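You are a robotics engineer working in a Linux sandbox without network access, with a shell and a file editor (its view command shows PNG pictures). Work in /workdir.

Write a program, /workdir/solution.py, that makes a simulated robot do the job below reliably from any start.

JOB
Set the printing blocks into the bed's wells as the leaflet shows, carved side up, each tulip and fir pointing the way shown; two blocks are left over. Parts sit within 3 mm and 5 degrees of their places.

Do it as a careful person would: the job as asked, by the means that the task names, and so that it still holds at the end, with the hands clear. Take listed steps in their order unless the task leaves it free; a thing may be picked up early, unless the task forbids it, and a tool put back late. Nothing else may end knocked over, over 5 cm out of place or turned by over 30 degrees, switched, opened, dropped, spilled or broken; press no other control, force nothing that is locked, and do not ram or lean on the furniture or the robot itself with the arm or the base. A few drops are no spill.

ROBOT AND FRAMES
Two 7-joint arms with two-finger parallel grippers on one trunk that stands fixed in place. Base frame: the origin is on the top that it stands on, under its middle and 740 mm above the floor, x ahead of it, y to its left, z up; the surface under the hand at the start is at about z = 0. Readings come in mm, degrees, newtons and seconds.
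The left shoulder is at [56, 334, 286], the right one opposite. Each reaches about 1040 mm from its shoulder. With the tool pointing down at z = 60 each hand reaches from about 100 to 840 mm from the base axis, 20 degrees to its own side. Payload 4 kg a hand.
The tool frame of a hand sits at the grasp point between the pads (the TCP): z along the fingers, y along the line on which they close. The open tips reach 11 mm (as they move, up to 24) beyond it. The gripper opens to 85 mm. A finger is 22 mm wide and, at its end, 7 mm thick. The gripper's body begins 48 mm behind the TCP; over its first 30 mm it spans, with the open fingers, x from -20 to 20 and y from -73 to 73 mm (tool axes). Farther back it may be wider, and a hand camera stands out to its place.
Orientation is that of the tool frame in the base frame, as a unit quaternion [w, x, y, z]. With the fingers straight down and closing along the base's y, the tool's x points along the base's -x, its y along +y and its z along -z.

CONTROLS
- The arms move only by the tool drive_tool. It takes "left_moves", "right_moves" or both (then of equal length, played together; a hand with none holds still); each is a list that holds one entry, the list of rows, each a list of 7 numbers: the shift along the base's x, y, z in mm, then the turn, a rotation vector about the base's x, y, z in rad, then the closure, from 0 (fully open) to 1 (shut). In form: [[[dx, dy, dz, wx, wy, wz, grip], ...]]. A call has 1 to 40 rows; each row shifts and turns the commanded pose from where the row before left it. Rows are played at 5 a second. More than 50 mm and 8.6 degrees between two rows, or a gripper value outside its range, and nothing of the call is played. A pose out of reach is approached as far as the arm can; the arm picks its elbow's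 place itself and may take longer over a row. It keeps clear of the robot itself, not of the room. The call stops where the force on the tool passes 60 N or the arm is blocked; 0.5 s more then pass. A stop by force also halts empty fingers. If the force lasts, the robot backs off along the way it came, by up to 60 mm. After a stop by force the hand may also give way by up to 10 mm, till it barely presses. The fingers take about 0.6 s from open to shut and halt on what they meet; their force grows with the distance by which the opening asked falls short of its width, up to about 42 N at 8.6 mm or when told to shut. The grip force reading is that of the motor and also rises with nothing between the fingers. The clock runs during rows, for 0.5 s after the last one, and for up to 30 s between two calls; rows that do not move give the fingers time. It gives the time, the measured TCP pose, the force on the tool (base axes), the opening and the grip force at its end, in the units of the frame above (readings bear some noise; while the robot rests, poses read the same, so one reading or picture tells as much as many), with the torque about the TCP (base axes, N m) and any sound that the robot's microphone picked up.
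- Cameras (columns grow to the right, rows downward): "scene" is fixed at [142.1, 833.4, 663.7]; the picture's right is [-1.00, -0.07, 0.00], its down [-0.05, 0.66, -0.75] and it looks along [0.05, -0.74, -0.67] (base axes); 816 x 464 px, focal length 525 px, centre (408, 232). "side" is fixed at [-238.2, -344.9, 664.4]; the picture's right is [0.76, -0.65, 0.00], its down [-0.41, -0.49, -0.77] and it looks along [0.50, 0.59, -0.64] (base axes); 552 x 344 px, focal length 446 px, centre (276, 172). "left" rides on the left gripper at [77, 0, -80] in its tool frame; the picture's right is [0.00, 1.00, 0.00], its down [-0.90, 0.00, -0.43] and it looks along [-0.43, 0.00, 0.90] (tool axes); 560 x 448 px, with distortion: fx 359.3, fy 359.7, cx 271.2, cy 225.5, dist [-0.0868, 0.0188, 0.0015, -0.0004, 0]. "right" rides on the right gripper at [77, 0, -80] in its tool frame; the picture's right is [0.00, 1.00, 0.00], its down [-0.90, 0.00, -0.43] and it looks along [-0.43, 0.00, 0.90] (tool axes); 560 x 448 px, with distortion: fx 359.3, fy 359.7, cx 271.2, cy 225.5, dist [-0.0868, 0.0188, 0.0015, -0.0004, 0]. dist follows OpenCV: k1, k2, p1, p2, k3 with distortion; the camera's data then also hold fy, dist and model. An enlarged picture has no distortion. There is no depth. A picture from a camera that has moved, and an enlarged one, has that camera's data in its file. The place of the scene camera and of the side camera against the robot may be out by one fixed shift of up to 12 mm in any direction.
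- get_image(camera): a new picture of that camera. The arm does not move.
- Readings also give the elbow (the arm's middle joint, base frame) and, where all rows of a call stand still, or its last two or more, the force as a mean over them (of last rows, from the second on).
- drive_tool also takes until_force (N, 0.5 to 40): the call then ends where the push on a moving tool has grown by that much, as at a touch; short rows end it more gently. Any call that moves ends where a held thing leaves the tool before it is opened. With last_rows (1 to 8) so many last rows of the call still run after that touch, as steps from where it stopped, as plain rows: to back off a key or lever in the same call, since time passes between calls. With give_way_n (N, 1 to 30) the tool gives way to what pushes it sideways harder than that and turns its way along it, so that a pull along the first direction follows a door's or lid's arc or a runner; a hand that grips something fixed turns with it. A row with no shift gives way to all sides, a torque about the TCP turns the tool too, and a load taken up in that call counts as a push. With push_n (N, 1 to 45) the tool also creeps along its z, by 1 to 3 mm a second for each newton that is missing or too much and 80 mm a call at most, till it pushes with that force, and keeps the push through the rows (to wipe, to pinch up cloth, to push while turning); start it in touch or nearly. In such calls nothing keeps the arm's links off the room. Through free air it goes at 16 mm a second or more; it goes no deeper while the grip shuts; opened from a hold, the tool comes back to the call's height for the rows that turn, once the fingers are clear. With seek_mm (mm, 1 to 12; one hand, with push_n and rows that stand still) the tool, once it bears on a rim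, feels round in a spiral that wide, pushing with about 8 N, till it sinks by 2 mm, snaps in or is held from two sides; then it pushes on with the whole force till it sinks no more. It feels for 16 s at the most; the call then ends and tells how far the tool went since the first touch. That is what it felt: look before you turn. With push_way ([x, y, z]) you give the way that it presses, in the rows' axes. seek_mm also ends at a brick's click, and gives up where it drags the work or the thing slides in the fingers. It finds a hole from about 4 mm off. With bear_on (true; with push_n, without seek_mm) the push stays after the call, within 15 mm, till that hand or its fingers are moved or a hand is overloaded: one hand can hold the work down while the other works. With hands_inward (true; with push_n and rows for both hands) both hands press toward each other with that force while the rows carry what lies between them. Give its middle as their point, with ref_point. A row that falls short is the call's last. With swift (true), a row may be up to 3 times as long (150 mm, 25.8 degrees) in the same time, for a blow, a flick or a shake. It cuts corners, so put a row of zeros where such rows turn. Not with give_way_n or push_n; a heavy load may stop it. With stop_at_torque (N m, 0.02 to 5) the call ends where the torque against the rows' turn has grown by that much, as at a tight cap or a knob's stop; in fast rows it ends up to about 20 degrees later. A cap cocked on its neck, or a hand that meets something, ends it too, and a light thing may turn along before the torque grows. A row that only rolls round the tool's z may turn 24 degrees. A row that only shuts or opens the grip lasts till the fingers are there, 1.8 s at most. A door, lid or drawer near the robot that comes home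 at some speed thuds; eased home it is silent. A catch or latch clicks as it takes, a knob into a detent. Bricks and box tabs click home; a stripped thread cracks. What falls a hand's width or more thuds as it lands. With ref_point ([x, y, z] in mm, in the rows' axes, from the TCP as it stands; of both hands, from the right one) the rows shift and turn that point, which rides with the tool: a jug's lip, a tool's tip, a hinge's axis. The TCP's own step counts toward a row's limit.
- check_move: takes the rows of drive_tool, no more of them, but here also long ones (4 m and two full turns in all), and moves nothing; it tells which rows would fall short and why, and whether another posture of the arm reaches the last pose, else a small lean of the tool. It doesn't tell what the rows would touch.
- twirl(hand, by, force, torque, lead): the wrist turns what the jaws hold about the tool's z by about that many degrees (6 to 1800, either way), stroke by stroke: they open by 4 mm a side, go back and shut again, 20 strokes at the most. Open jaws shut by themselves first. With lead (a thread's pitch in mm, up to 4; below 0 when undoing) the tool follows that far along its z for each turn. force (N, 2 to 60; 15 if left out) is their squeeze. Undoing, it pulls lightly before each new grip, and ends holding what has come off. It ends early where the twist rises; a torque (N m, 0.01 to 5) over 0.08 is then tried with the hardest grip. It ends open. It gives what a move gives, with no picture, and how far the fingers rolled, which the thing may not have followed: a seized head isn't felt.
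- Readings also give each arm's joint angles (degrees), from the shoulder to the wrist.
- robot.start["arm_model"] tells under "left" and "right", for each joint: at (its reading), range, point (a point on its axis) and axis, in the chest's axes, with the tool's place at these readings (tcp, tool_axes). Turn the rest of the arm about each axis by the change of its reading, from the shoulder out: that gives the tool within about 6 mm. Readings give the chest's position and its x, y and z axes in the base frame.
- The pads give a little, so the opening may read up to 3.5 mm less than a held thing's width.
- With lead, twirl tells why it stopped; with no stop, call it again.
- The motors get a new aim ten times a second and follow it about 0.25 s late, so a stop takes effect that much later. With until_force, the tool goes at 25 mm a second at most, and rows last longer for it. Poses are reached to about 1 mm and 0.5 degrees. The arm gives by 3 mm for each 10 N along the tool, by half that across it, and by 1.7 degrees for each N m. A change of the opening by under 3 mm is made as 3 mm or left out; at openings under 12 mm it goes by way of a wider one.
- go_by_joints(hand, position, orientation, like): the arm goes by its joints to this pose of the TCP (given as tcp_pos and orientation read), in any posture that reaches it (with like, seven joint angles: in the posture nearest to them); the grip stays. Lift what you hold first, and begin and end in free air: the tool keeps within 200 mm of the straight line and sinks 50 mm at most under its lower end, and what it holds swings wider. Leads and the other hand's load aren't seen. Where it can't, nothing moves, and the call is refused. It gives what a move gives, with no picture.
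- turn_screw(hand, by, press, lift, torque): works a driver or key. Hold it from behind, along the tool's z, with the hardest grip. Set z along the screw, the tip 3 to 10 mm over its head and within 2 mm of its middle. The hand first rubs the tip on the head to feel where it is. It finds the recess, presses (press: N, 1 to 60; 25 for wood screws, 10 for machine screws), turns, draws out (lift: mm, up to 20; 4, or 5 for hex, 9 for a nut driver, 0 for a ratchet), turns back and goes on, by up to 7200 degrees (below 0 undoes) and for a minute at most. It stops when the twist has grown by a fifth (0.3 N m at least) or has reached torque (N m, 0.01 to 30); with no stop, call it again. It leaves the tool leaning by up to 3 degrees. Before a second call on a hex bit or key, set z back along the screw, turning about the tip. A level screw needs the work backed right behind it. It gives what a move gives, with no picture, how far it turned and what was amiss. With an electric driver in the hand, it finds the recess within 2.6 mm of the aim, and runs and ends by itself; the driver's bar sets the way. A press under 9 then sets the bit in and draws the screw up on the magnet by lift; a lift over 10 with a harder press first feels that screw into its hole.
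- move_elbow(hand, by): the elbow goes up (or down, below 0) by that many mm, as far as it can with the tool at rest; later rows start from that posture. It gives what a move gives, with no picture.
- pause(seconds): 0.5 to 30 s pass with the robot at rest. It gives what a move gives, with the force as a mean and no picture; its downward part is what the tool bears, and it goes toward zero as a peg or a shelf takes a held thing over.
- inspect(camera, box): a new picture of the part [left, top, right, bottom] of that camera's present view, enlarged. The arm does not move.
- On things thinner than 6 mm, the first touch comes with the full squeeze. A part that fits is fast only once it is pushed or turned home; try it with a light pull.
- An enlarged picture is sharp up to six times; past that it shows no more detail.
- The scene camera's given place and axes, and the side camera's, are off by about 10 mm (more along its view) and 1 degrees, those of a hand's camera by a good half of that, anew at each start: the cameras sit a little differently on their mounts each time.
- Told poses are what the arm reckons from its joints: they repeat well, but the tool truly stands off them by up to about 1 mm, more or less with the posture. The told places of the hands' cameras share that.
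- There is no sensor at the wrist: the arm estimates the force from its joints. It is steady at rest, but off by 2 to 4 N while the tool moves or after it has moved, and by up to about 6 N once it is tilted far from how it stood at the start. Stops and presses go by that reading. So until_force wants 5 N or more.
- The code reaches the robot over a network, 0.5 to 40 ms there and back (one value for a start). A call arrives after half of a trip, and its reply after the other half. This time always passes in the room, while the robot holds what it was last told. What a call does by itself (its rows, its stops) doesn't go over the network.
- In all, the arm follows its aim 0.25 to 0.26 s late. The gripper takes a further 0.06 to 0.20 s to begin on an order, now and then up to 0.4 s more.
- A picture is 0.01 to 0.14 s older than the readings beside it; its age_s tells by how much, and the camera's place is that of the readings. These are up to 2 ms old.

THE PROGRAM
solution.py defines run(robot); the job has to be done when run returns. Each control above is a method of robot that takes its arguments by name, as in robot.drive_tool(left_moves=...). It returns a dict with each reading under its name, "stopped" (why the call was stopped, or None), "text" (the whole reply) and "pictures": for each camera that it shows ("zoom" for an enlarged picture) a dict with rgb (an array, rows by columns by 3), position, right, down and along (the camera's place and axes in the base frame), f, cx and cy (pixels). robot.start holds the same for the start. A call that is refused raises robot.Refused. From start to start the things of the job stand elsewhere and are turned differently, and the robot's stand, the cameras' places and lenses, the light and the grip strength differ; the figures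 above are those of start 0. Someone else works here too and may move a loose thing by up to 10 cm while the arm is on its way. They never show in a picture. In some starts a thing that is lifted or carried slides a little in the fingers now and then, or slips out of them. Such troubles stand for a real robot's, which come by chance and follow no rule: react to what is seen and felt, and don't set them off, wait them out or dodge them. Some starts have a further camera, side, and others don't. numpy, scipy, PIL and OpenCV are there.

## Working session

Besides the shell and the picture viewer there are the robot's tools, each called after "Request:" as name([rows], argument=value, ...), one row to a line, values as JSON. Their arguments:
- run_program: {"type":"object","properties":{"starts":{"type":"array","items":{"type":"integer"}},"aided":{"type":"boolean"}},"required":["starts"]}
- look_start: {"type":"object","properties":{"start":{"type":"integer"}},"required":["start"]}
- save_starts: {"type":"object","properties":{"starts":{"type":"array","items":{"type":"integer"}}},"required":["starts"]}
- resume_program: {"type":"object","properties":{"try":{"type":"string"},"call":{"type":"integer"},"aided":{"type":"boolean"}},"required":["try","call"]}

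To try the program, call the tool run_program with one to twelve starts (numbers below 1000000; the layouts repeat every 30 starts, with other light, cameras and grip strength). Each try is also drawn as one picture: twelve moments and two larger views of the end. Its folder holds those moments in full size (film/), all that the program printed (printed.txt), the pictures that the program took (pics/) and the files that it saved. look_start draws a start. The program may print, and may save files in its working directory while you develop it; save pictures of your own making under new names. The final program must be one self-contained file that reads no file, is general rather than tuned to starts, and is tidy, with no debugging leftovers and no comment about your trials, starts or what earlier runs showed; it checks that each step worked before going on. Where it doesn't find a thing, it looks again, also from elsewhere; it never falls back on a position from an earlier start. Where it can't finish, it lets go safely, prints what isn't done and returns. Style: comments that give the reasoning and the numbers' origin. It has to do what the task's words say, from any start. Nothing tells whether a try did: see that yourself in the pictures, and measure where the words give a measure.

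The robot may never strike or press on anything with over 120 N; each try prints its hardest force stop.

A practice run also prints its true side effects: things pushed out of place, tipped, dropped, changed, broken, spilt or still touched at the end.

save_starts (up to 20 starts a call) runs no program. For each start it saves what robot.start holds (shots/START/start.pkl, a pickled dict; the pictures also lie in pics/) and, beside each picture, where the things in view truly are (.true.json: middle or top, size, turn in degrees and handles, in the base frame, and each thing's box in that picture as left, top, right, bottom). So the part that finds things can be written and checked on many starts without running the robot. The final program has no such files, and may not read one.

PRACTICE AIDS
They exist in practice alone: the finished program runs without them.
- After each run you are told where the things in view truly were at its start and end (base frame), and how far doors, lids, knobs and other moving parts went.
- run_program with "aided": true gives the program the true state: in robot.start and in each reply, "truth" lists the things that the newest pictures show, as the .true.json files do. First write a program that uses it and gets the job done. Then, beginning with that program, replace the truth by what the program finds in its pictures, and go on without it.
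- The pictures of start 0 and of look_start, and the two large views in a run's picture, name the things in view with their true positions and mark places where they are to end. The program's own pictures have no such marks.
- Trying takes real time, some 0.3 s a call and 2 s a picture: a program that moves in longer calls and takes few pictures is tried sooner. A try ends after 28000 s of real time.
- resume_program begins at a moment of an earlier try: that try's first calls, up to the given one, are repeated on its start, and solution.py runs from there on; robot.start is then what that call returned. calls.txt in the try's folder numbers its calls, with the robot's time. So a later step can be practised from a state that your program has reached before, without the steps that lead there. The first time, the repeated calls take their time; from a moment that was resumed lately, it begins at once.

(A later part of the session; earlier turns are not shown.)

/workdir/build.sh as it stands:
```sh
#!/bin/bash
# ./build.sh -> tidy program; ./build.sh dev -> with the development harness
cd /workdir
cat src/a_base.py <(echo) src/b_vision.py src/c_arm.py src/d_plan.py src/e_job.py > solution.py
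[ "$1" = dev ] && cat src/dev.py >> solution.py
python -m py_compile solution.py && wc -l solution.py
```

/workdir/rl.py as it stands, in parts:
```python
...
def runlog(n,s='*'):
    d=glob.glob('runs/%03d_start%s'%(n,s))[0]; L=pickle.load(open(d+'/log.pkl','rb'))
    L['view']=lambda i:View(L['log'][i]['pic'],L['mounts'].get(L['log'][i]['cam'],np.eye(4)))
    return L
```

```bash
cd /workdir && sed -n 291,540p src/e_job.py
```

```text
                               + strain(arm, set_down(targets, hold) @ hold, targets) for cost, arm, hold, _ in firsts])
            if well is not None and np.isfinite(totals).any():
                totals += np.min([np.full(len(targets), np.inf)] + [
                    arm.effort(targets @ hold, end[None]) + strain(arm, targets @ hold, targets)
                    + 0.3 * abs(arm.states_of(end[None])[0, 4]) for arm, hold, end in seconds], axis=0)
            first, index = np.unravel_index(totals.argmin(), totals.shape)
            if np.isfinite(totals[first, index]):
                _, arm, hold, opening = firsts[first]
                yield Plan(30 + totals[first, index], arm, block, hold, opening, set_down(targets[index], hold), None)

    def plan_for(self, well):
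        """The next move toward filling a well, or None if no known block will do."""
        kind = self.pattern[well][0]
        strays = [block for block in self.blocks if over_bed(self.room.bed, middle_of(block.pose))]
        blocks = strays[:1] or [block for block in self.blocks if block.kind == kind]
        plans = [plan for block in blocks if block.kind == kind and is_level(block.pose)
                 for plan in self.direct_plans(block, well)]
        if min((plan.cost for plan in plans), default=np.inf) > 70:
            for block in blocks:
                plans += islice(self.relay_plans(block, well if block.kind == kind else None), 12)
        return min(plans, key=lambda plan: plan.cost, default=None)

    # -- Handling --

    def take(self, plan):
        """Pick the block up; returns the hold, or None if the block lay otherwise than planned for."""
        arm, old = plan.arm, plan.block
        self.active, arm.closure = arm, 1 - plan.opening / 85
        tool = old.pose @ plan.hold
        arm.travel(backed(tool, HOVER), then=[tool, lifted(tool, old.pose)])
        # Someone may have moved the block, so only this last picture counts.
        self.blocks.remove(old)
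        near = [block for block in self.notice(arm, arm.look())
                if block.kind == old.kind and apart(block.pose, old.pose) < 15]
        if not near:
            self.hints.append((old.kind, old.pose[:3, 3]))
            raise Trouble(f"the {old.kind} block was not seen in its place")
        block = near[0]
        if not (is_level(block.pose) and is_level(old.pose)):
            # One picture gives a tilted block only to about 6 mm and 8 degrees; two do far better.
            share, pose = max((fit_block(old.views + block.views, block.kind, guess, TILTED, (14, 9, 6, 4, 2.5, 1.5))
                               for guess in (block.pose, old.pose)), key=lambda fit: fit[0])
            if share > 0.7:
                block.pose, block.views = pose, old.views + block.views
        if block.kind in FOURFOLD:
            block.pose = turned_like(block.pose, old.pose)
        tool = block.pose @ plan.hold
        if (angle_between(block.pose, old.pose) > 12
                or not fingers_fit(tool[None], plan.opening, self.room.bed, self.obstacles(block))[0]):
            return None
        self.blocks.remove(block)
        if not (arm.follow([backed(tool, 35), tool], until_force=12) and arm.grip()):
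            self.hints.append((block.kind, block.pose[:3, 3]))
            self.let_go(arm, plan.opening)
            raise Trouble(f"the {block.kind} block was missed")
        hold = pinched(inverse(block.pose) @ arm.pose)
        arm.follow([lifted(arm.pose, block.pose)])
        return hold

    def let_go(self, arm, opening=NARROW):
        arm.open_to(opening)
        arm.follow([backed(arm.pose, HOVER)])

    def put_down(self, arm, kind, target, hold):
        """Lower the block to the table by touch, let go, and see where it lies."""
        goal = target @ hold
        arm.follow([raised(goal, 35)])
        arm.follow([raised(goal, -8)], until_force=8)
        self.let_go(arm, WIDE)
        self.hints.append((kind, target[:3, 3]))
        self.notice(arm, arm.look())

    def measure_held(self, arm, view, kind, hold):
        """The hold as the picture shows it. Between the pads a block can only slide and pivot."""
        tool = arm.tool_in(view)
        across = abs(np.round(hold[:3, 1]))  # which of the block's axes the pads press along
        guess = tool @ inverse(hold)
        share, pose = fit_block([view], kind, guess, [*(1 - 0.5 * across)[:2], 3, *(0.2 + 0.2 * across)], (6, 4, 2.5, 1.5))
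        if share < 0.8:
            share, pose = fit_block([view], kind, guess, [*(6 - 5.5 * across), *(0.3 + 8 * across)], (14, 9, 6, 4, 2.5, 1.5))
        if share < 0.6:
            raise Trouble("the held block is not as expected")
        return inverse(pose) @ tool

    def set_in(self, arm, well, target, hold):
        """Measure block and well in one picture, push the block home, let go and check it."""
        kind = self.pattern[well][0]
        view = arm.look()
        hold = self.measure_held(arm, view, kind, hold)
        solids = [carry(pose, BLOCK_CORNERS) for pose in (*self.seated(), arm.pose @ inverse(hold))]
        solids += [carry(arm.pose, corners((-20, 18 * side, -50), (20, 60 * side, FINGER_TIP))) for side in (-1, 1)]
        bed, _, count = fit_bed([view], arm.bed, (0.7, 0.7, 0.1), (3.5, 2), solids)
        if count > 20:
            target = bed @ inverse(arm.bed) @ target
        goal = target @ hold
        rim = BED_TOP - WELL_FLOOR

        def is_home():
            # If the block has slid down in the fingers, the hand stops short and a picture has to tell.
            return (arm.pose @ inverse(hold))[2, 3] < WELL_FLOOR + 2.5 or self.sits_in(arm.look(), well, bed)

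        arm.follow([raised(goal, 30), raised(goal, rim + 8)])
        # Aiming 3 mm too deep gives a push of 10 N on the well's floor.
        arm.follow([raised(goal, rim + 2), raised(goal, -3)], until_force=20)
        # The chamfers are too rough to guide a block by themselves: rock it in, else feel round.
        remedies = [dict(arm.moves(ROCKING), push_n=12), dict(arm.moves(np.zeros((3, 6))), push_n=10, seek_mm=4)]
        while not is_home():
            if not remedies:
                arm.follow([raised(arm.pose, CARRY - WELL_FLOOR)])
                raise Trouble("the block did not go into its well")
            arm.call("drive_tool", **remedies.pop(0), push_way=[0, 0, -1])
        self.let_go(arm)
        view = arm.look()
        if self.sits_in(view, well, arm.bed):
            self.filled.add(well)
        else:
            self.mishaps.append(target[:3, 3])
        self.notice(arm, view)

    def sits_in(self, view, well, bed):
        """Whether a picture shows the right block, the right way round, level and down in a well."""
        seat = self.seat(well, bed)
        share, pose = fit_block([view], self.pattern[well][0], seat, (0.7, 0.7, 3, 2, 2, 2))
        error = inverse(seat) @ pose
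        return share > 0.6 and norm(error[:3, 3]) < 2.5 and tilt_of(error) < 4 and abs(yaw_of(error)) < 4

    def carry_out(self, plan):
        """One move of a block. Whatever goes wrong, it ends with the hand empty."""
        arm, kind, hold = plan.arm, plan.block.kind, plan.hold
        try:
            try:
                hold = self.take(plan)
                if hold is None:
                    return
                arm.travel(lifted(plan.target @ hold, plan.target), then=[plan.target @ hold])
                if plan.well is None:
                    self.put_down(arm, kind, plan.target, hold)
                else:
                    self.set_in(arm, plan.well, plan.target, hold)
            except Dropped:
                raise
            except Trouble as trouble:
                print(f"Trying another way, as {trouble}.")
                self.failed.append((arm, plan.block.pose @ plan.hold))
                if arm.loaded:
                    self.set_aside(arm, kind, hold)
        except Dropped:
            print(f"The {kind} block slipped out of the fingers; looking for it.")
            self.find_fallen(arm, kind)

    def find_fallen(self, arm, kind):
        """Look from above for a block that has slipped, then from the sides, to which it may face."""
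        place = arm.pose[:3, 3] * [1, 1, 0]
        self.mishaps.append(place)
        self.looks = [look for look in self.looks if norm(look[0] - place) > 150]
        self.seen &= norm(CELLS - place) > 150
        known = list(self.blocks)
        arm.follow([raised(arm.pose, 50)])
        for lean, way in ((-25, 0), (12, 0), (12, 90), (12, 180), (12, 270)):
            with suppress(Trouble):
                view = self.look_at(place, 260, lean, yaw_of(self.room.bed) + 180 + way if lean > 0 else None)
                if any(block.kind == kind and all(apart(block.pose, old.pose) > 15 for old in known)
                       for block in self.notice(self.active, view)):
                    return

    def set_aside(self, arm, kind, hold):
        """Put the held block on the nearest free spot that the arm gets to."""
        held = arm.pose @ inverse(hold)
        targets = set_down(np.array([level(*spot, yaw_of(held) + yaw) for spot in self.free_spots(held, held)[:60]
                                     for yaw in (0, -45, 45)]).reshape(-1, 4, 4), hold)
        for target in targets[strain(arm, targets @ hold, targets) == 0][:12:3]:
            try:
                arm.travel(lifted(target @ hold, target), then=[target @ hold])
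            except Dropped:
                raise
            except Trouble:
                continue
            return self.put_down(arm, kind, target, hold)
        raise Trouble("there is no place to put the block down")

    def fill(self, well):
        moves = searches = 0
        while well not in self.filled:
            if moves >= 10 or searches >= 25:
                raise Trouble("it has not worked in many attempts")
            plan = self.plan_for(well)
            if plan:
                moves += 1
                self.carry_out(plan)
            else:
                searches += 1
                self.search(self.pattern[well][0])

    def check_bed(self):
        """Look the bed over, and count as empty each well whose block fails in two looks."""
        doubtful = set(self.filled)
        for _ in range(2):
            if doubtful:
                middle = np.mean([self.seat(well)[:3, 3] for well in doubtful], axis=0)
                view = self.look_at(middle, 300)
                doubtful = {well for well in doubtful if not self.sits_in(view, well, self.active.bed)}
        self.filled -= doubtful
        if doubtful:
            self.notice(self.active, view)

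    def work(self):
        self.survey()
        for _ in range(3):
            for well, (kind, _) in enumerate(self.pattern):
                try:
                    self.fill(well)
                except Trouble as trouble:
                    print(f"The {kind} for well {well + 1} has to wait: {trouble}.")
                    if any(arm.loaded for arm in self.arms):
                        raise
            self.check_bed()
            if len(self.filled) == len(WELLS):
                return
            self.looks, self.failed = [], []

    def finish(self):
        """Let go of anything still held, by touch, and lift both hands well clear."""
        for arm in self.arms:
            with suppress(Trouble, self.robot.Refused):
                if arm.loaded:
                    arm.follow([raised(arm.pose, 25 - arm.pose[2, 3])], until_force=8)
                    self.let_go(arm)
            with suppress(Trouble, self.robot.Refused):
                if arm.pose[2, 3] < 150:
                    arm.follow([raised(arm.pose, 170 - arm.pose[2, 3])])


def run(robot):
    job = Job(robot)
    try:
        job.work()
    except (Trouble, robot.Refused) as trouble:
        print(f"Stopped: {trouble}.")
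    job.finish()
    empty = [well + 1 for well in range(len(WELLS)) if well not in job.filled]
    print(f"Not done: wells {empty} (counted down the columns from the left)." if empty
          else "All twelve blocks sit in their wells.")
```

```bash
cd /workdir && ./build.sh dev && for s in 3 5; do echo "=== $s"; cat runs/011_start$s/printed.txt | cut -c1-150 | head -60; done; ls runs/011_start3
```

```text
1798 solution.py
=== 3
The tulip block slipped out of the fingers; looking for it.
The tulip block slipped out of the fingers; looking for it.
The tulip block slipped out of the fingers; looking for it.
The tulip block slipped out of the fingers; looking for it.
Trying another way, as the tulip block was missed.
Trying another way, as the tulip block was missed.
The tulip block slipped out of the fingers; looking for it.
The tulip block slipped out of the fingers; looking for it.
Trying another way, as the tulip block was not seen in its place.
The tulip for well 3 has to wait: it has not worked in many attempts.
The fir for well 4 has to wait: no fir block was found.
The fir for well 5 has to wait: no fir block was found.
The rosette for well 6 has to wait: no rosette block was found.
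The rosette for well 7 has to wait: no rosette block was found.
The tulip for well 8 has to wait: no tulip block was found.
The tulip for well 9 has to wait: no tulip block was found.
The fir for well 10 has to wait: no fir block was found.
The rosette for well 11 has to wait: no rosette block was found.
The fir for well 12 has to wait: no fir block was found.
The tulip for well 3 has to wait: no tulip block was found.
The fir for well 4 has to wait: no fir block was found.
The fir for well 5 has to wait: no fir block was found.
The rosette for well 6 has to wait: no rosette block was found.
The rosette for well 7 has to wait: no rosette block was found.
The tulip for well 8 has to wait: no tulip block was found.
The tulip for well 9 has to wait: no tulip block was found.
The fir for well 10 has to wait: no fir block was found.
The rosette for well 11 has to wait: no rosette block was found.
The fir for well 12 has to wait: no fir block was found.
The tulip for well 3 has to wait: no tulip block was found.
The fir for well 4 has to wait: no fir block was found.
The fir for well 5 has to wait: no fir block was found.
The rosette for well 6 has to wait: no rosette block was found.
The rosette for well 7 has to wait: no rosette block was found.
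The tulip for well 8 has to wait: no tulip block was found.
The tulip for well 9 has to wait: no tulip block was found.
The fir for well 10 has to wait: no fir block was found.
The rosette for well 11 has to wait: no rosette block was found.
The fir for well 12 has to wait: no fir block was found.
Not done: wells [3, 4, 5, 6, 7, 8, 9, 10, 11, 12] (counted down the columns from the left).
sim 594 s, real 945 s, calls 488, pics 220
=== 5
The rosette block slipped out of the fingers; looking for it.
The rosette block slipped out of the fingers; looking for it.
The rosette block slipped out of the fingers; looking for it.
The rosette block slipped out of the fingers; looking for it.
The rosette block slipped out of the fingers; looking for it.
The rosette block slipped out of the fingers; looking for it.
The rosette block slipped out of the fingers; looking for it.
The rosette block slipped out of the fingers; looking for it.
The fir block slipped out of the fingers; looking for it.
The fir block slipped out of the fingers; looking for it.
Trying another way, as the block did not go into its well.
The fir block slipped out of the fingers; looking for it.
Trying another way, as the block did not go into its well.
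The fir block slipped out of the fingers; looking for it.
The fir block slipped out of the fingers; looking for it.
The fir block slipped out of the fingers; looking for it.
The rosette block slipped out of the fingers; looking for it.
The rosette block slipped out of the fingers; looking for it.
The rosette for well 6 has to wait: no rosette block was found.
The rosette for well 7 has to wait: no rosette block was found.
The tulip block slipped out of the fingers; looking for it.
Trying another way, as the right arm found no way.
Trying another way, as the right arm found no way.
Trying another way, as the right arm found no way.
Trying another way, as the right arm found no way.
The tulip block slipped out of the fingers; looking for it.
The tulip for well 8 has to wait: no tulip block was found.
The tulip for well 9 has to wait: no tulip block was found.
Trying another way, as the block did not go into its well.
The fir for well 10 has to wait: no fir block was found.
The rosette for well 11 has to wait: no rosette block was found.
The fir for well 12 has to wait: no fir block was found.
The rosette for well 6 has to wait: no rosette block was found.
The rosette for well 7 has to wait: no rosette block was found.
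The tulip for well 8 has to wait: no tulip block was found.
The tulip for well 9 has to wait: no tulip block was found.
The fir for well 10 has to wait: no fir block was found.
The rosette for well 11 has to wait: no rosette block was found.
The fir for well 12 has to wait: no fir block was found.
The rosette for well 6 has to wait: no rosette block was found.
The rosette for well 7 has to wait: no rosette block was found.
The tulip for well 8 has to wait: no tulip block was found.
The tulip for well 9 has to wait: no tulip block was found.
The fir for well 10 has to wait: no fir block was found.
The rosette for well 11 has to wait: no rosette block was found.
The fir for well 12 has to wait: no fir block was found.
Not done: wells [6, 7, 8, 9, 10, 11, 12] (counted down the columns from the left).
sim 1184 s, real 1813 s, calls 811, pics 238
calls.txt
dev.txt
film
film.png
log.pkl
pics
printed.txt
solution.py
```

```bash
cd /workdir && grep -E "TROUBLE|INJECTED|plan_for|sits_in|measure_held|STOP" runs/011_start19/dev.txt | cut -c1-200 | head -150
```

```text
  36.6 plan_for well 0 tulip cost 17 right from (473.6 -480.1 0.0 y8.9 t0.0) to (382.7 -134.7 12.0 y45.1 t0.0) st [-20. 440.  33. -61.  -0.   0.] open 56
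  49.1 INJECTED DROP
  53.4 travel TROUBLE the block slipped out of the fingers
  83.5 plan_for well 0 tulip cost 19 right from (379.1 -15.8 -0.0 y126.7 t0.0) to (382.7 -134.7 12.0 y45.1 t0.0) st [ 45. 448.  33.  82.   0.   0.] open 56
  97.8 INJECTED DROP
 103.2 travel TROUBLE the block slipped out of the fingers
 151.7 plan_for well 0 tulip cost 39 left from (90.3 -48.1 -0.0 y-39.9 t0.0) to (383.3 -135.8 12.0 y44.9 t0.0) st [-79. 429.  35.  39.  12.  -0.] open 56
 166.3 measure_held change [-0.1 -0.1  0.2  0.  -0.1 -0.1] share 1.00
 168.9   #109 drive left 3 {'until_force': 20} [ 391.4 -136.    82.7] q [ 59  47  20  82 -33  55 -71] F [1 0 3] w 38.0 STOP row 2 (left hand): the force on the tool changed by as much as was as 
 168.9 sits_in 0 False share 0.07 err [ 0.  -0.1 -0.6  0.2  0.1 -0. ]
 171.8 sits_in 0 False share 0.04 err [ 0.1  0.  -1.1 -0.1  0.2  0. ]
 188.6 sits_in 0 False share 0.07 err [-0.  -0.1  0.5  0.1 -0.1  0.1]
 190.0 set_in TROUBLE the block did not go into its well
 197.6 plan_for well 0 tulip cost 4 left from (328.9 -29.4 0.0 y39.2 t0.0) to (383.3 -135.8 12.0 y44.9 t0.0) st [-53. 449.  33.  92.  -0.   0.] open 56
 210.5 measure_held change [ 0.1 -0.1  0.3 -0.  -0.  -0.1] share 1.00
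 213.1   #133 drive left 3 {'until_force': 20} [ 387.8 -142.3   81.1] q [ 69  48  25  80 -23  54 -83] F [0 0 3] w 38.0 STOP row 2 (left hand): the force on the tool changed by as much as was as 
 213.1 sits_in 0 False share 0.02 err [-0.  -0.   0.2  0.1 -0.1 -0.1]
 216.1 sits_in 0 False share 0.02 err [-0.  -0.1  0.4  0.3 -0.2 -0.1]
 233.1 sits_in 0 False share 0.13 err [ 0.1 -0.2  0.3  0.9  0.2  0. ]
 234.5 set_in TROUBLE the block did not go into its well
 241.8 plan_for well 0 tulip cost 8 left from (330.8 -30.6 0.0 y42.2 t0.0) to (383.3 -135.8 12.0 y44.9 t0.0) st [-44. 450.  35.  87.  12.   0.] open 56
 252.5 measure_held change [ 0.2 -0.1  0.1 -0.  -0.  -0.1] share 0.98
 255.2   #157 drive left 3 {'until_force': 20} [ 388.9 -139.    81.4] q [ 58  47  17  81 -31  55 -73] F [0 0 1] w 38.0 STOP row 2 (left hand): the force on the tool changed by as much as was as 
 255.2 sits_in 0 False share 0.13 err [-0.  -0.   0.6  0.4  0.4  0.2]
 258.2 sits_in 0 False share 0.16 err [-0.  -0.1 -0.2  0.5  0.  -0.2]
 269.6   #161 drive left 3 {'push_n': 10, 'seek_mm': 4} [ 387.7 -140.4   74.5] q [ 59  50  18  78 -29  59 -77] F [0 0 0] w 38.0 STOP row 3 (left hand): it sank and bears again, or is held from two sid
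 269.6 sits_in 0 False share 0.20 err [ 0.1  0.  -1.  -0.3  0.4 -0.1]
 270.9 set_in TROUBLE the block did not go into its well
 278.3 plan_for well 0 tulip cost 10 left from (330.5 -29.1 0.0 y46.2 t0.0) to (383.3 -135.8 12.0 y44.9 t0.0) st [-63. 470.  35. 109. -15.   0.] open 56
 291.1 measure_held change [ 0.1 -0.1  0.9 -0.  -0.  -0.1] share 0.98
 293.5   #181 drive left 3 {'until_force': 20} [ 380.9 -141.    74.7] q [ 79  54  31  73 -11  61 -98] F [0 0 2] w 38.0 STOP row 2 (left hand): the force on the tool changed by as much as was as 
 293.5 sits_in 0 False share 0.02 err [-0.  -0.1 -0.1  0.4 -0.   0.2]
 296.4 sits_in 0 False share 0.04 err [-0.2  0.   1.4 -0.1 -0.7 -0.3]
 308.0 sits_in 0 False share 0.09 err [-0.1  0.   0.1 -0.3 -0.2 -0.1]
 309.4 set_in TROUBLE the block did not go into its well
 316.7 plan_for well 0 tulip cost 14 left from (330.7 -29.3 0.0 y43.9 t0.0) to (383.3 -135.8 12.0 y44.9 t0.0) st [-69. 486.  36. 113. -25.   0.] open 56
 337.1 measure_held change [ 0.3 -0.1  0.7  0.  -0.   0.1] share 0.96
 343.3 sits_in 0 False share 0.51 err [-0.2 -0.1  0.7  0.3 -0.9  0. ]
 343.3 plan_for well 0 tulip cost 38 left from (388.2 -132.0 44.0 y45.3 t15.7) to (330.0 -30.0 0.0 y30.0 t0.0) st [-56. 559.  73. 100.  -1.  -1.] open 56
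 347.7 take TROUBLE the tulip block was not seen in its place
 347.7 plan_for well 0: none
 355.7 travel TROUBLE the left arm found no way
 357.2 plan_for well 0 tulip cost 45 left from (409.6 -130.3 34.6 y54.5 t44.4) to (300.0 -60.0 0.0 y60.0 t0.0) st [-55. 452.  62.  92.  -1. -22.] open 56
 363.6 take TROUBLE the tulip block was not seen in its place
 363.6 plan_for well 0: none
 379.6 plan_for well 0: none
 384.0 plan_for well 0 tulip cost 5 left from (384.2 -148.9 20.0 y45.1 t0.0) to (383.3 -135.8 12.0 y44.9 t0.0) st [-56. 578.  53. -79.   0.   0.] open 56
 388.4 take TROUBLE the tulip block was not seen in its place
 388.4 plan_for well 1 rosette cost 11 left from (191.1 6.8 0.0 y165.7 t0.0) to (343.6 -175.3 12.0 y134.9 t0.0) st [-68. 349.  33. -36.   0.  -0.] open 56
 401.1 measure_held change [ 0.1  0.   0.5 -0.   0.   0. ] share 1.00
 406.7 sits_in 1 True share 1.00 err [-0.  -0.   0.4  0.2 -0.1 -0.1]
 406.7 plan_for well 2: none
 414.4 plan_for well 2: none
 423.3 plan_for well 2: none
 427.3 plan_for well 2 tulip cost 15 right from (559.0 -620.7 -0.0 y-151.3 t0.0) to (303.6 -214.1 12.0 y-134.9 t0.0) st [-30. 577.  33.  59.   0.  -0.] open 56
 435.6 INJECTED DROP
 440.8 travel TROUBLE the block slipped out of the fingers
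 449.0 plan_for well 2 tulip cost 68 left from (362.8 -125.6 35.0 y47.8 t34.0) to (330.0 -30.0 0.0 y120.0 t0.0) st [-52. 536.  65.  10.  -2.  -8.] open 56
 456.5 plan_for well 2 tulip cost 55 left from (383.6 -137.2 53.0 y44.8 t0.9) to (300.0 -30.0 0.0 y0.0 t0.0) st [-55. 573.  80.  10.   1.   0.] open 56
 460.7 take TROUBLE the tulip block was not seen in its place
 460.7 plan_for well 2 tulip cost 61 left from (376.1 -118.6 30.3 y37.0 t23.1) to (300.0 -30.0 0.0 y0.0 t0.0) st [-64. 579.  64.  11.   2.  15.] open 56
 469.4 plan_for well 2 tulip cost 57 left from (382.2 -135.2 49.3 y44.4 t2.9) to (330.0 -30.0 0.0 y-60.0 t0.0) st [-57. 537.  78.  11.  -6.   2.] open 56
 475.6 take TROUBLE the tulip block was not seen in its place
 475.6 plan_for well 2 tulip cost 59 left from (379.0 -120.1 38.0 y38.3 t29.5) to (330.0 -30.0 0.0 y-60.0 t0.0) st [-65. 567.  67.  13.  -1.  18.] open 56
 480.4 take TROUBLE the tulip block was not seen in its place
 480.4 plan_for well 2 tulip cost 71 left from (384.6 -102.7 31.7 y29.8 t49.1) to (300.0 -60.0 0.0 y-90.0 t0.0) st [-74. 571.  64.  15.   2.  35.] open 56
 487.4 take TROUBLE the tulip block was not seen in its place
 487.4 plan_for well 2: none
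 496.3 plan_for well 2 tulip cost 62 left from (401.1 -140.6 28.1 y47.1 t14.3) to (360.0 0.0 0.0 y180.0 t0.0) st [-58. 602.  57.  15.   3.   7.] open 56
 503.4 take TROUBLE the tulip block was not seen in its place
 503.4 plan_for well 2 tulip cost 57 left from (366.8 -116.4 24.4 y44.2 t14.2) to (330.0 -30.0 0.0 y-60.0 t0.0) st [-56. 543.  60.  11.  -1.   1.] open 56
 507.6 plan_for well 2 tulip cost 61 left from (377.9 -119.4 40.9 y38.4 t32.2) to (330.0 -30.0 0.0 y-90.0 t0.0) st [-65. 533.  70.  12.  -7.  17.] open 56
 526.5 INJECTED DROP
 530.3 travel TROUBLE the block slipped out of the fingers
 535.4 plan_for well 3 tulip cost 38 left from (359.4 -226.3 34.3 y-54.8 t72.5) to (215.6 -296.8 9.5 y-60.0 t30.0) st [-61. 676.  56. -83.  -3.  -8.] open 56
 553.6   #346 drive left 3 {'until_force': 8} [ 218.  -295.9   38.1] q [ 40  72 -37  64 -12  54 103] F [-1  0  0] w 38.0 STOP row 3 (left hand): the force on the tool changed by as much as was as 
 556.0 plan_for well 3 fir cost 21 left from (323.4 -420.1 0.0 y99.3 t0.0) to (403.0 -195.2 12.0 y134.9 t0.0) st [-69. 712.  35. -11. -15.   0.] open 56
 567.8 INJECTED DROP
 572.1 travel TROUBLE the block slipped out of the fingers
 595.4 plan_for well 3 fir cost 15 right from (702.2 -372.0 0.0 y-146.6 t0.0) to (402.6 -194.1 12.0 y135.1 t0.0) st [ -4. 644.  33. 127.   0.  -0.] open 56
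 614.2 INJECTED DROP
 619.6 travel TROUBLE the block slipped out of the fingers
 623.1 plan_for well 3 fir cost 4 right from (469.8 -207.0 20.0 y143.6 t0.0) to (402.6 -194.1 12.0 y135.1 t0.0) st [ 17. 428.  53.  37.   0.  -0.] open 56
 637.0 measure_held change [-0.1 -0.3  0.9 -0.   0.1 -0.2] share 0.97
 642.1 sits_in 3 True share 0.96 err [-0.   0.   1.  -0.   0.1 -0.5]
 642.1 plan_for well 4 fir cost 17 right from (556.5 -518.0 0.0 y-112.6 t0.0) to (363.1 -233.8 12.0 y-44.9 t0.0) st [-21. 531.  33.  88.  -0.  -0.] open 56
 655.3 measure_held change [-0.4  0.3  1.2  0.  -0.1 -0.1] share 0.95
 660.6 sits_in 4 True share 0.97 err [ 0.   0.2  0.7 -0.9 -0.4 -0.3]
 660.6 plan_for well 5 rosette cost 10 right from (508.5 -395.1 0.0 y21.5 t0.0) to (323.5 -273.4 12.0 y45.1 t0.0) st [ -8. 453.  33. 120.  -0.   0.] open 56
 673.5   #424 drive right 8  [ 322.3 -273.1   89.6] q [ 13  19   1 136   0  24 123] F [0 0 0] w 11.6 STOP row 8 (right hand): the held thing left the tool; the commanded pose  
 673.5 travel TROUBLE the block slipped out of the fingers
 701.3 plan_for well 5 rosette cost 65 left from (332.2 -284.2 30.8 y53.1 t73.9) to (185.6 -176.8 9.5 y30.0 t30.0) st [ -64.  581.   59. -105.   -2.   16.] open 56
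 724.2   #455 drive left 3 {'until_force': 8} [ 193.8 -171.9   42.2] q [ 28  63 -39  92 -16  41 113] F [0 0 0] w 38.0 STOP row 3 (left hand): the force on the tool changed by as much as was as 
 726.5 plan_for well 5 rosette cost 5 left from (181.9 -179.2 0.0 y-150.1 t0.0) to (323.7 -274.3 12.0 y-135.1 t0.0) st [-77. 523.  33. -74.   0.   0.] open 56
 738.9 measure_held change [ 0.1 -0.1  0.3 -0.  -0.1 -0.1] share 1.00
 744.3 sits_in 5 True share 0.98 err [-0.1 -0.1 -0.   0.2  0.1 -0.2]
 744.3 plan_for well 6 rosette cost 16 left from (201.4 -381.8 0.0 y155.4 t0.0) to (462.4 -215.1 12.0 y134.9 t0.0) st [-74. 659.  35. -40. -15.  -0.] open 56
 754.5 INJECTED DROP
 759.5 travel TROUBLE the block slipped out of the fingers
 765.8 plan_for well 6 rosette cost 4 left from (403.0 -287.5 20.0 y151.2 t0.0) to (462.4 -215.1 12.0 y134.9 t0.0) st [-61. 706.  53. -58.  -0.   0.] open 56
 778.1 measure_held change [0.1 0.1 0.4 0.1 0.  0.1] share 1.00
 783.2 sits_in 6 True share 1.00 err [ 0.   0.1  0.6 -0.3  0.5  0. ]
 783.2 plan_for well 7 tulip cost 15 left from (212.9 -298.7 0.0 y-60.7 t0.0) to (422.7 -254.7 12.0 y-45.1 t0.0) st [-76. 647.  33.  16.  -0.   0.] open 56
 795.8 measure_held change [-0.1  0.   0.4 -0.  -0.1 -0. ] share 1.00
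 800.9 sits_in 7 True share 0.80 err [ 0.1 -0.1  0.2  0.4  0.1 -0.2]
 800.9 plan_for well 8: none
 803.0 plan_for well 8: none
 806.3 plan_for well 8: none
 812.4 plan_for well 8: none
 821.4 plan_for well 8 tulip cost 94 right from (521.8 -339.3 22.9 y-52.4 t74.5) to (480.0 -413.5 9.5 y90.0 t30.0) st [ -21.  512.   41. -153.   -3.  -31.] open 56
 833.0 take TROUBLE the tulip block was not seen in its place
 833.0 plan_for well 8: none
 839.4 plan_for well 8: none
 843.0 plan_for well 8: none
 851.8 plan_for well 8: none
 862.5 plan_for well 8: none
 866.3 plan_for well 8: none
 870.8 plan_for well 8: none
 873.4 travel TROUBLE the left arm found no way
 880.2 plan_for well 8: none
 885.1 plan_for well 8: none
 888.6 plan_for well 8: none
 890.7 plan_for well 8: none
 893.8 plan_for well 8: none
 897.3 plan_for well 8: none
 912.5 plan_for well 8: none
 914.7 plan_for well 8: none
 914.7 travel TROUBLE the right arm found no way
 914.7 travel TROUBLE the right arm found no way
 914.7 travel TROUBLE the right arm found no way
 928.6 plan_for well 8: none
 931.7 plan_for well 8: none
 931.7 travel TROUBLE the right arm found no way
 931.7 look_at TROUBLE no place to look from can be reached
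 931.7 plan_for well 8: none
 940.6 plan_for well 8: none
 940.6 plan_for well 9 fir cost 37 right from (345.9 -423.9 0.0 y56.1 t0.0) to (481.9 -273.1 12.0 y-134.9 t0.0) st [ -18.  301.   33. -106.    0.   -0.] open 56
 954.1 INJECTED DROP
 958.3 travel TROUBLE the block slipped out of the fingers
 961.5 plan_for well 9 fir cost 22 right from (334.7 -448.7 0.0 y85.3 t0.0) to (481.9 -273.1 12.0 y-134.9 t0.0) st [-23. 299.  33. -71.   0.  -0.] open 56
 972.5 INJECTED DROP
 978.1 travel TROUBLE the block slipped out of the fingers
 981.5 plan_for well 9 fir cost 14 right from (431.3 -366.6 20.0 y165.9 t0.0) to (481.9 -273.1 12.0 y-134.9 t0.0) st [ -6. 373.  53.  -9.   0.   0.] open 56
 992.8 INJECTED DROP
 996.6 travel TROUBLE the block slipped out of the fingers
1000.0 plan_for well 9 fir cost 52 right from (428.5 -389.4 18.0 y-160.7 t42.6) to (510.0 -450.0 0.0 y-150.0 t0.0) st [-32. 469.  43.  37.   1.  35.] open 56
1022.3   #684 drive right 3 {'until_force': 8} [ 504.5 -453.    33.4] q [-51  45 -30 119  -8   8  69] F [1 2 0] w 38.0 STOP row 3 (right hand): the force on the tool changed by as much as was a 
1024.5 plan_for well 9 fir cost 5 right from (510.3 -450.5 0.0 y-150.1 t0.0) to (481.9 -273.1 12.0 y-134.9 t0.0) st [-15. 466.  33.  45.  -0.  -0.] open 56
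1034.1 INJECTED DROP
1038.1 travel TROUBLE the block slipped out of the fingers
```

View /workdir/runs/011_start19/film.png

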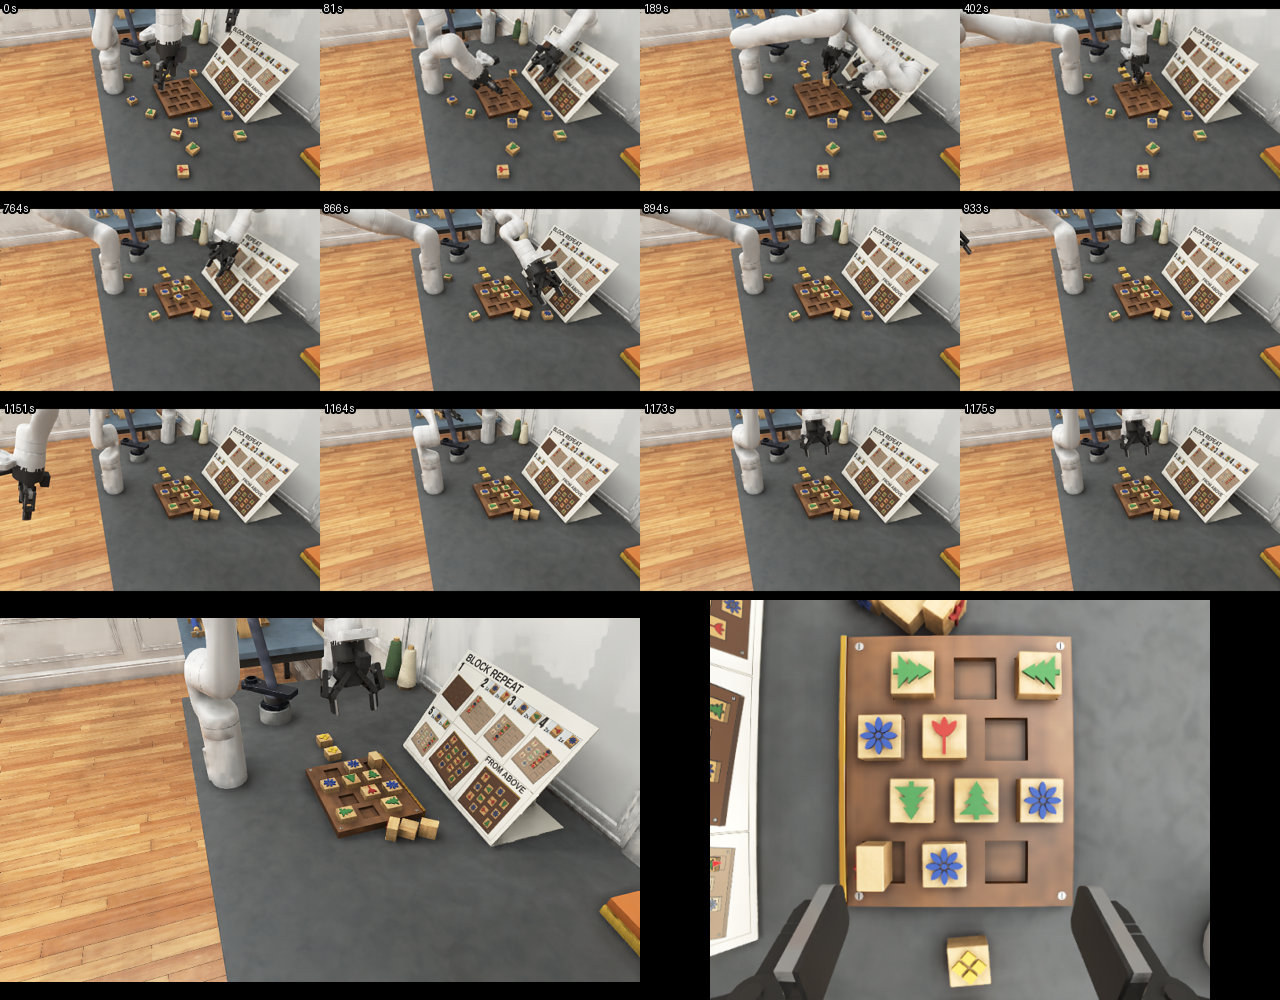

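```bash
cd /workdir && cat rl.py show.py && awk '$1>=49 && $1<=170' runs/011_start19/dev.txt | cut -c1-220
```

```text
from core import *
import pickle,glob
from show import grid
np.set_printoptions(precision=2,suppress=True,linewidth=200)
def runlog(n,s='*'):
    d=glob.glob('runs/%03d_start%s'%(n,s))[0]; L=pickle.load(open(d+'/log.pkl','rb'))
    L['view']=lambda i:View(L['log'][i]['pic'],L['mounts'].get(L['log'][i]['cam'],np.eye(4)))
    return L
import pickle,cv2,numpy as np,sys
def grid(ims,n,size=None,out='v/a.png',rgb=True):
    if size is None: size=(max(i.shape[1] for i in ims),max(i.shape[0] for i in ims))
    o=[]
    for i in ims:
        if i.ndim==2: i=np.dstack([i]*3)
        s=min(size[0]/i.shape[1],size[1]/i.shape[0])
        if abs(s-1)>1e-3: i=cv2.resize(i,None,fx=s,fy=s,interpolation=cv2.INTER_AREA if s<1 else cv2.INTER_CUBIC)
        c=np.zeros((size[1],size[0],3),np.uint8); i=i[:size[1],:size[0]]; c[:i.shape[0],:i.shape[1]]=i; o.append(c)
    while len(o)%n: o.append(o[0]*0)
    im=np.vstack([np.hstack(o[k:k+n]) for k in range(0,len(o),n)])
    cv2.imwrite(out,im[:,:,::-1] if rgb else im)
  49.1   #37 drive right 4  [ 473.  -479.2   89.4] q [ -7  34  20 106 -16  43 -46] F [ 0  0 -1] w 38.0  
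  49.1 INJECTED DROP
  53.4   #39 drive right 1  [ 448.3 -238.   139.3] q [ 25  25  16 110  -9  46 -62] F [-1  0  0] w 0.0  
  53.4 travel TROUBLE the block slipped out of the fingers
  54.7   #40 drive right 4  [ 448.2 -238.3  190. ] q [ 26  20  17 106  -7  55 -64] F [-1  0 -1] w 0.0  
  56.5   #42 drive right 6  [ 397.  -186.6  152.6] q [  65   21   27  122   25   39 -104] F [0 1 0] w 84.8  
  56.5   #43 pic11 right
  56.5 look_at [ 448.3 -238.     0. ] d260
  56.5 notice  | known 12 hints []
  56.5 foresee left 40 of 50
  61.3   #45 drive right 17  [ 871.7 -510.   271.2] q [-14  54  -5  37   5  54  -2] F [-1  0  1] w 84.8  
  64.8   #47 drive left 15  [ 482.6 -169.3  142.2] q [ 24  46 -32  85  11  30  27] F [0 0 0] w 85.2  
  66.6   #48 move_ left 0  [ 482.5 -169.5  142. ] q [ 35  42 -12  86 -17  30  49] F [0 0 0] w 85.2  
  69.2   #50 drive left 10  [ 524.2 -161.1  127.6] q [ 22  72 -32  34  -9  85 101] F [-1  0  0] w 85.2  
  69.2   #51 pic12 left
  69.2 look_at [ 448.3 -238.     0. ] d260
  69.2 notice r(509.6 -393.0 -0.0 y24.7 t0.0) | known 12 hints []
  72.6   #53 drive right 13  [ 471.8 -262.5  165.3] q [  1  29  -3  97  -8  62 -44] F [ 0  0 -1] w 84.8  
  72.6   #54 pic13 right
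  72.6 look_at [ 448.3 -238.     0. ] d260
  72.6 notice t(379.1 -15.8 -0.0 y126.7 t0.0) l(259.2 -121.6 0.0 y50.3 t0.0) | known 12 hints []
  77.2   #56 drive right 18  [ 393.8 -332.8  128.8] q [-81  46 -64 133   2  20  85] F [2 1 0] w 84.8  
  77.2   #57 pic14 right
  77.2 look_at [ 448.3 -238.     0. ] d260
  77.2 notice r(634.1 -278.1 -0.0 y33.6 t0.0) r(510.7 -392.5 0.0 y25.0 t0.0) | known 12 hints []
  80.7   #58 move_ right 0  [ 394.2 -333.2  128. ] q [-53  29 -20 133 -56  37 145] F [0 1 0] w 84.8  
  83.5   #60 drive right 11  [ 517.9 -357.2   95.8] q [-32  67 -20  61 -17  96 141] F [ 1  0 -1] w 84.8  
  83.5   #61 pic15 right
  83.5 look_at [ 448.3 -238.     0. ] d260
  83.5 notice  | known 12 hints []
  83.5 plan_for well 0 tulip cost 19 right from (379.1 -15.8 -0.0 y126.7 t0.0) to (382.7 -134.7 12.0 y45.1 t0.0) st [ 45. 448.  33.  82.   0.   0.] open 56
  88.3   #63 drive left 17  [ 92.9 136.3 125.6] q [ 83  11 -22 141  28  40  36] F [0 0 0] w 85.2  
  91.2   #65 drive right 12  [380.2 -16.  103.4] q [ 42  33  -3 103   2  44  81] F [0 1 1] w 56.0  
  91.2   #66 pic16 right
  91.2 notice t(379.7 -17.0 0.0 y126.9 t0.0) | known 12 hints []
  94.8   #67 drive right 4 {'until_force': 12} [378.9 -17.   33.4] q [ 42  41  -3 106   3  34  80] F [ 0 -1  1] w 56.0  
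  96.5   #68 drive right 1  [379.  -17.2  33.5] q [ 43  41  -3 106   3  34  79] F [ 0 -1  0] w 38.0  
  97.8   #69 drive right 4  [378.9 -16.8  89.6] q [ 42  35  -4 104   3  42  79] F [-1  0  0] w 38.0  
  97.8 INJECTED DROP
 103.2   #71 drive right 1  [ 383.  -134.7  139.8] q [ 47  23  22 114 -12  45  27] F [ 1 -1  0] w 0.0  
 103.2 travel TROUBLE the block slipped out of the fingers
 104.5   #72 drive right 4  [ 383.3 -134.8  189.3] q [ 48  18  23 110  -9  54  24] F [-1  0 -2] w 0.0  
 106.8   #74 drive right 6  [ 347.1 -197.2  152.6] q [  5   8   0 141 -53  25 102] F [-1  2  0] w 84.8  
 106.8   #75 pic17 right
 106.8 look_at [ 383.  -134.7    0. ] d260
 106.8 notice l(259.0 -122.8 0.0 y49.9 t0.0) | known 11 hints []
 113.5   #77 drive right 21  [-128.1 -551.6   90.9] q [-105   30   51  131  -47   48  161] F [-2 -1 -1] w 84.8  
 116.6   #79 drive left 13  [433.2 -83.  151.6] q [ 20  48 -28  75  -5  64  97] F [-1  0 -1] w 85.2  
 116.6   #80 pic18 left
 116.6 look_at [ 383.  -134.7    0. ] d260
 116.6 notice  | known 11 hints [('t', 391, -138)]
 116.6 foresee right 62 of 70
 119.5   #81 move_ right 0  [-128.5 -552.    91.2] q [-121   24   28  130  -36   40  148] F [-2  1 -1] w 84.8  
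 119.5 foresee right 61 of 70
 125.3   #83 drive right 25  [ 617.6 -426.1  108.9] q [ 40  48  56 111 -52  14  -1] F [-1  0  0] w 84.8  
 130.3   #84 move_ right 0  [ 617.9 -426.1  108.5] q [  16   38   17  110   63   18 -107] F [-1  1  2] w 84.8  
 133.5   #86 drive left 11  [442.4 185.7 400.7] q [ 10   9 -23  82  15  85 115] F [ 0 -1  0] w 85.2  
 137.0   #88 drive right 15  [284.  -37.   95.9] q [  89   51    6  101   38   72 -155] F [-3  0  0] w 84.8  
 137.0   #89 pic19 right
 137.0 look_at [ 383.  -134.7    0. ] d260
 137.0 notice  | known 11 hints []
 139.7   #91 drive left 5  [388.9 183.2 480.1] q [  9   8 -22  67   6 104 112] F [0 0 0] w 85.2  
 147.0   #93 drive right 33  [ 481.6 -233.    96.2] q [-35  84 -74  68  25  93 108] F [ 0  1 -1] w 84.8  
 147.0   #94 pic20 right
 147.0 look_at [ 383.  -134.7    0. ] d260
 147.0 notice l(209.4 -70.8 0.1 y46.3 t0.0) | known 11 hints []
 150.3   #95 move_ right 0  [ 481.1 -232.4   96.4] q [-12  62  -8  70 -25  94 149] F [ 2  0 -2] w 84.8  
 151.7   #97 drive right 4  [ 503.9 -204.    96.3] q [ -4  70 -10  51 -18 107 148] F [ 2  0 -1] w 84.8  
 151.7   #98 pic21 right
 151.7 look_at [ 383.  -134.7    0. ] d260
 151.7 notice l(271.6 -126.3 8.0 y50.7 t2.1) | known 11 hints []
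 151.7 plan_for well 0 tulip cost 39 left from (90.3 -48.1 -0.0 y-39.9 t0.0) to (383.3 -135.8 12.0 y44.9 t0.0) st [-79. 429.  35.  39.  12.  -0.] open 56
 156.4   #100 drive left 16  [104.  -59.2 103.1] q [ 79  33   2 105 -10  52 -30] F [ 2  0 -1] w 56.4  
 156.4   #101 pic22 left
 156.4 notice t(91.2 -49.5 0.0 y-39.3 t0.0) r(190.5 5.7 -0.0 y75.6 t0.0) | known 11 hints []
 159.9   #102 drive left 4 {'until_force': 12} [ 93.9 -51.3  35.3] q [ 79  40   0 109 -12  41 -29] F [ 0 -1  0] w 56.4  
 161.6   #103 drive left 1  [ 93.9 -51.4  35.5] q [ 79  40   0 109 -12  41 -29] F [0 0 0] w 38.0  
 162.9   #104 drive left 4  [ 93.7 -51.5  91.9] q [ 79  33   1 107 -11  49 -31] F [ 1 -1 -1] w 38.0  
 166.3   #106 drive left 14  [ 386.5 -135.1   93.5] q [ 60  47  21  80 -32  59 -72] F [0 0 4] w 38.0  
 166.3   #107 pic23 left
 166.3 measure_held change [-0.1 -0.1  0.2  0.  -0.1 -0.1] share 1.00
 166.3 fit_bed count 77 moved (0.1 -0.0 0.0 y-0.0 t0.0)
 167.5   #108 drive left 3  [ 388.7 -136.    82.4] q [ 59  47  20  82 -33  56 -71] F [-4  3 32] w 38.0  
 168.9   #109 drive left 3 {'until_force': 20} [ 391.4 -136.    82.7] q [ 59  47  20  82 -33  55 -71] F [1 0 3] w 38.0 STOP row 2 (left hand): the force on the tool changed by as much as was as 
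 168.9   #110 pic24 left
 168.9 sits_in 0 False share 0.07 err [ 0.  -0.1 -0.6  0.2  0.1 -0. ]
```

```bash
cd /workdir && cat > t8.py <<'E'
from rl import *
L=runlog(11,19)
print(L['log'][17]['truth'][:3] if L['log'][17]['truth'] else None)
for t in L['log'][17]['truth']: print({k:v for k,v in t.items() if k not in('box',)})
E
./build.sh && cp solution.py core.py && python t8.py | cut -c1-260; for d in runs/009* runs/010* runs/011*; do grep -H -A12 "held thing left" $d/dev.txt | grep -E "held thing|notice" | cut -c1-190 | sed 's/runs.//; s/.dev.txt//' ; done | head -60
```

```text
1710 solution.py
[{'name': 'tulip block', 'centre': [558.0, -621.0, 13.0], 'size': [38.0, 38.0, 26.0], 'yaw': 119.0, 'tilt': 0, 'foot_top_z': [0.0, 26.0]}, {'name': 'rosette block', 'centre': [631.0, -279.0, 13.0], 'size': [38.0, 38.0, 26.0], 'yaw': 34.0, 'tilt': 0, 'foot_top_
{'name': 'tulip block', 'centre': [558.0, -621.0, 13.0], 'size': [38.0, 38.0, 26.0], 'yaw': 119.0, 'tilt': 0, 'foot_top_z': [0.0, 26.0]}
{'name': 'rosette block', 'centre': [631.0, -279.0, 13.0], 'size': [38.0, 38.0, 26.0], 'yaw': 34.0, 'tilt': 0, 'foot_top_z': [0.0, 26.0]}
{'name': 'tulip block', 'centre': [384.0, -145.0, 36.0], 'size': [38.0, 38.0, 26.0], 'yaw': 129.0, 'tilt': 88, 'foot_top_z': [12.0, 61.0]}
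{'name': 'fir block', 'centre': [556.0, -518.0, 13.0], 'size': [38.0, 38.0, 26.0], 'yaw': 157.0, 'tilt': 0, 'foot_top_z': [0.0, 26.0]}
{'name': 'fir block', 'centre': [702.0, -373.0, 13.0], 'size': [38.0, 38.0, 26.0], 'yaw': 123.0, 'tilt': 0, 'foot_top_z': [0.0, 26.0]}
{'name': 'rosette block', 'centre': [509.0, -392.0, 13.0], 'size': [38.0, 38.0, 26.0], 'yaw': 25.0, 'tilt': 0, 'foot_top_z': [0.0, 26.0]}
{'name': 'rosette block', 'centre': [201.0, -381.0, 13.0], 'size': [38.0, 38.0, 26.0], 'yaw': 65.0, 'tilt': 0, 'foot_top_z': [0.0, 26.0]}
{'name': 'tulip block', 'centre': [535.0, -325.0, 13.0], 'size': [38.0, 38.0, 26.0], 'yaw': -2.0, 'tilt': 180, 'foot_top_z': [0.0, 26.0]}
{'name': 'tulip block', 'centre': [91.0, -48.0, 13.0], 'size': [38.0, 38.0, 26.0], 'yaw': -129.0, 'tilt': 0, 'foot_top_z': [0.0, 26.0]}
{'name': 'fir block', 'centre': [324.0, -421.0, 13.0], 'size': [38.0, 38.0, 26.0], 'yaw': 9.0, 'tilt': 0, 'foot_top_z': [0.0, 26.0]}
{'name': 'rosette block', 'centre': [190.0, 7.0, 13.0], 'size': [38.0, 38.0, 26.0], 'yaw': -14.0, 'tilt': 0, 'foot_top_z': [0.0, 26.0]}
{'name': 'fir block', 'centre': [72.0, -223.0, 13.0], 'size': [38.0, 38.0, 26.0], 'yaw': 104.0, 'tilt': 0, 'foot_top_z': [0.0, 26.0]}
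{'name': 'lozenge block', 'centre': [260.0, -122.0, 13.0], 'size': [38.0, 38.0, 26.0], 'yaw': 140.0, 'tilt': 0, 'foot_top_z': [0.0, 26.0]}
{'name': 'lozenge block', 'centre': [209.0, -71.0, 13.0], 'size': [38.0, 38.0, 26.0], 'yaw': 136.0, 'tilt': 0, 'foot_top_z': [0.0, 26.0]}
{'name': 'leaflet', 'centre': [634.0, -66.0, 133.0], 'size': [420.0, 193.0, 265.0], 'yaw': -46.0, 'tilt': 0, 'foot_top_z': [0.0, 265.0]}
{'name': 'linen cop', 'centre': [304.0, 403.0, 75.0], 'size': [68.0, 65.0, 150.0], 'yaw': 85.0, 'tilt': 0, 'foot_top_z': [0.0, 150.0]}
009_start20: 237.6   #70 drive right 23  [339.5 -84.3  89.6] q [ 21  31 -28 117  24  37 -35] F [ 1 -1  0] w 0.0 STOP row 21 (right hand): the held thing left the tool; the comma
009_start20- 241.5 notice t(360.2 -129.8 20.0 y3.4 t0.0) t(292.3 61.7 -0.0 y-107.2 t0.0) | known 12 hints []
009_start20- 244.1 notice t(359.7 -129.3 20.0 y3.9 t0.0) | known 12 hints []
010_start12: 295.1   #228 drive right 3  [280.9 237.2  65.5] q [ 69  53   0  68   0  58 -24] F [ 1 -1 -2] w 0.0 STOP row 3 (right hand): the held thing left the tool; the comman
010_start12- 298.2 notice f(284.5 233.9 12.0 y-44.9 t0.0) | known 3 hints [('f', 403, -53), ('r', 622, 379)]
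010_start12- 302.3 notice f(284.1 233.8 12.0 y-44.9 t0.0) | known 3 hints [('f', 403, -53), ('r', 622, 379)]
010_start16: 104.1   #81 drive right 11  [343.9  76.3  88.9] q [ 41  41 -22  93  19  49 108] F [ 0 -2  0] w 0.0 STOP row 11 (right hand): the held thing left the tool; the comma
010_start16- 107.3 notice f(279.5 49.7 20.0 y65.4 t0.0) | known 11 hints []
010_start16- 109.7 notice f(279.7 50.2 20.0 y65.6 t0.0) | known 11 hints []
010_start16: 313.9   #226 drive right 25  [188.8 136.   90.8] q [ 89  36  11 102   8  38 105] F [0 1 2] w 0.0 STOP row 11 (right hand): the held thing left the tool; the command
010_start16- 317.4 notice f(166.8 159.6 0.0 y116.0 t0.0) l(297.1 230.9 0.0 y5.1 t0.0) | known 3 hints []
010_start16- 319.5 notice f(166.5 160.0 0.0 y116.2 t0.0) l(297.1 231.6 0.0 y5.4 t0.0) | known 3 hints []
010_start2: 195.7   #154 drive left 12  [321.6  21.5  91.5] q [ 52  35  14 104 -20  52 -27] F [ 0 -2  1] w 0.0 STOP row 12 (left hand): the held thing left the tool; the command
010_start2- 199.2 notice t(319.3 17.5 12.0 y-87.6 t0.0) | known 5 hints [('r', 103, 133), ('r', 103, 134), ('r', 103, 133), ('r', 103, 133), ('r', 102, 133), ('r', 107, 133), ('
010_start2- 201.1 notice t(320.1 17.1 20.0 y-94.1 t0.0) | known 5 hints [('r', 103, 133), ('r', 103, 134), ('r', 103, 133), ('r', 103, 133), ('r', 102, 133), ('r', 107, 133), ('
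010_start27: 162.6   #124 drive right 7  [432.  -45.8  89.7] q [ 51  37  20 100 -16  46  87] F [ 0 -1  1] w 0.0 STOP row 4 (right hand): the held thing left the tool; the comman
010_start27- 165.7 notice r(455.5 -96.5 -0.0 y23.2 t0.0) | known 8 hints []
010_start27- 167.9 notice r(455.8 -95.7 0.0 y23.2 t0.0) | known 8 hints []
010_start27: 348.4   #239 drive right 7  [136.4 157.2  85.5] q [ 83  37 -16 111  61  37  67] F [-1 -2  1] w 0.0 STOP row 6 (right hand): the held thing left the tool; the comman
010_start27- 352.1 notice f(124.0 205.4 -0.0 y87.1 t0.0) l(297.1 230.6 0.0 y5.4 t0.0) | known 3 hints []
011_start19: 673.5   #424 drive right 8  [ 322.3 -273.1   89.6] q [ 13  19   1 136   0  24 123] F [0 0 0] w 11.6 STOP row 8 (right hand): the held thing left the tool; the comma
011_start19- 676.6 notice t(213.7 -297.8 -0.0 y-60.4 t0.0) r(202.1 -380.5 -0.0 y65.4 t0.0) | known 8 hints [('t', 504, -350), ('t', 502, -356), ('t', 501, -355), ('t', 392, -120
011_start19- 681.4 notice t(213.2 -299.5 0.0 y-60.7 t0.0) | known 8 hints [('t', 504, -350), ('t', 502, -356), ('t', 501, -355), ('t', 392, -120), ('t', 505, -349), ('t', 501, -
```

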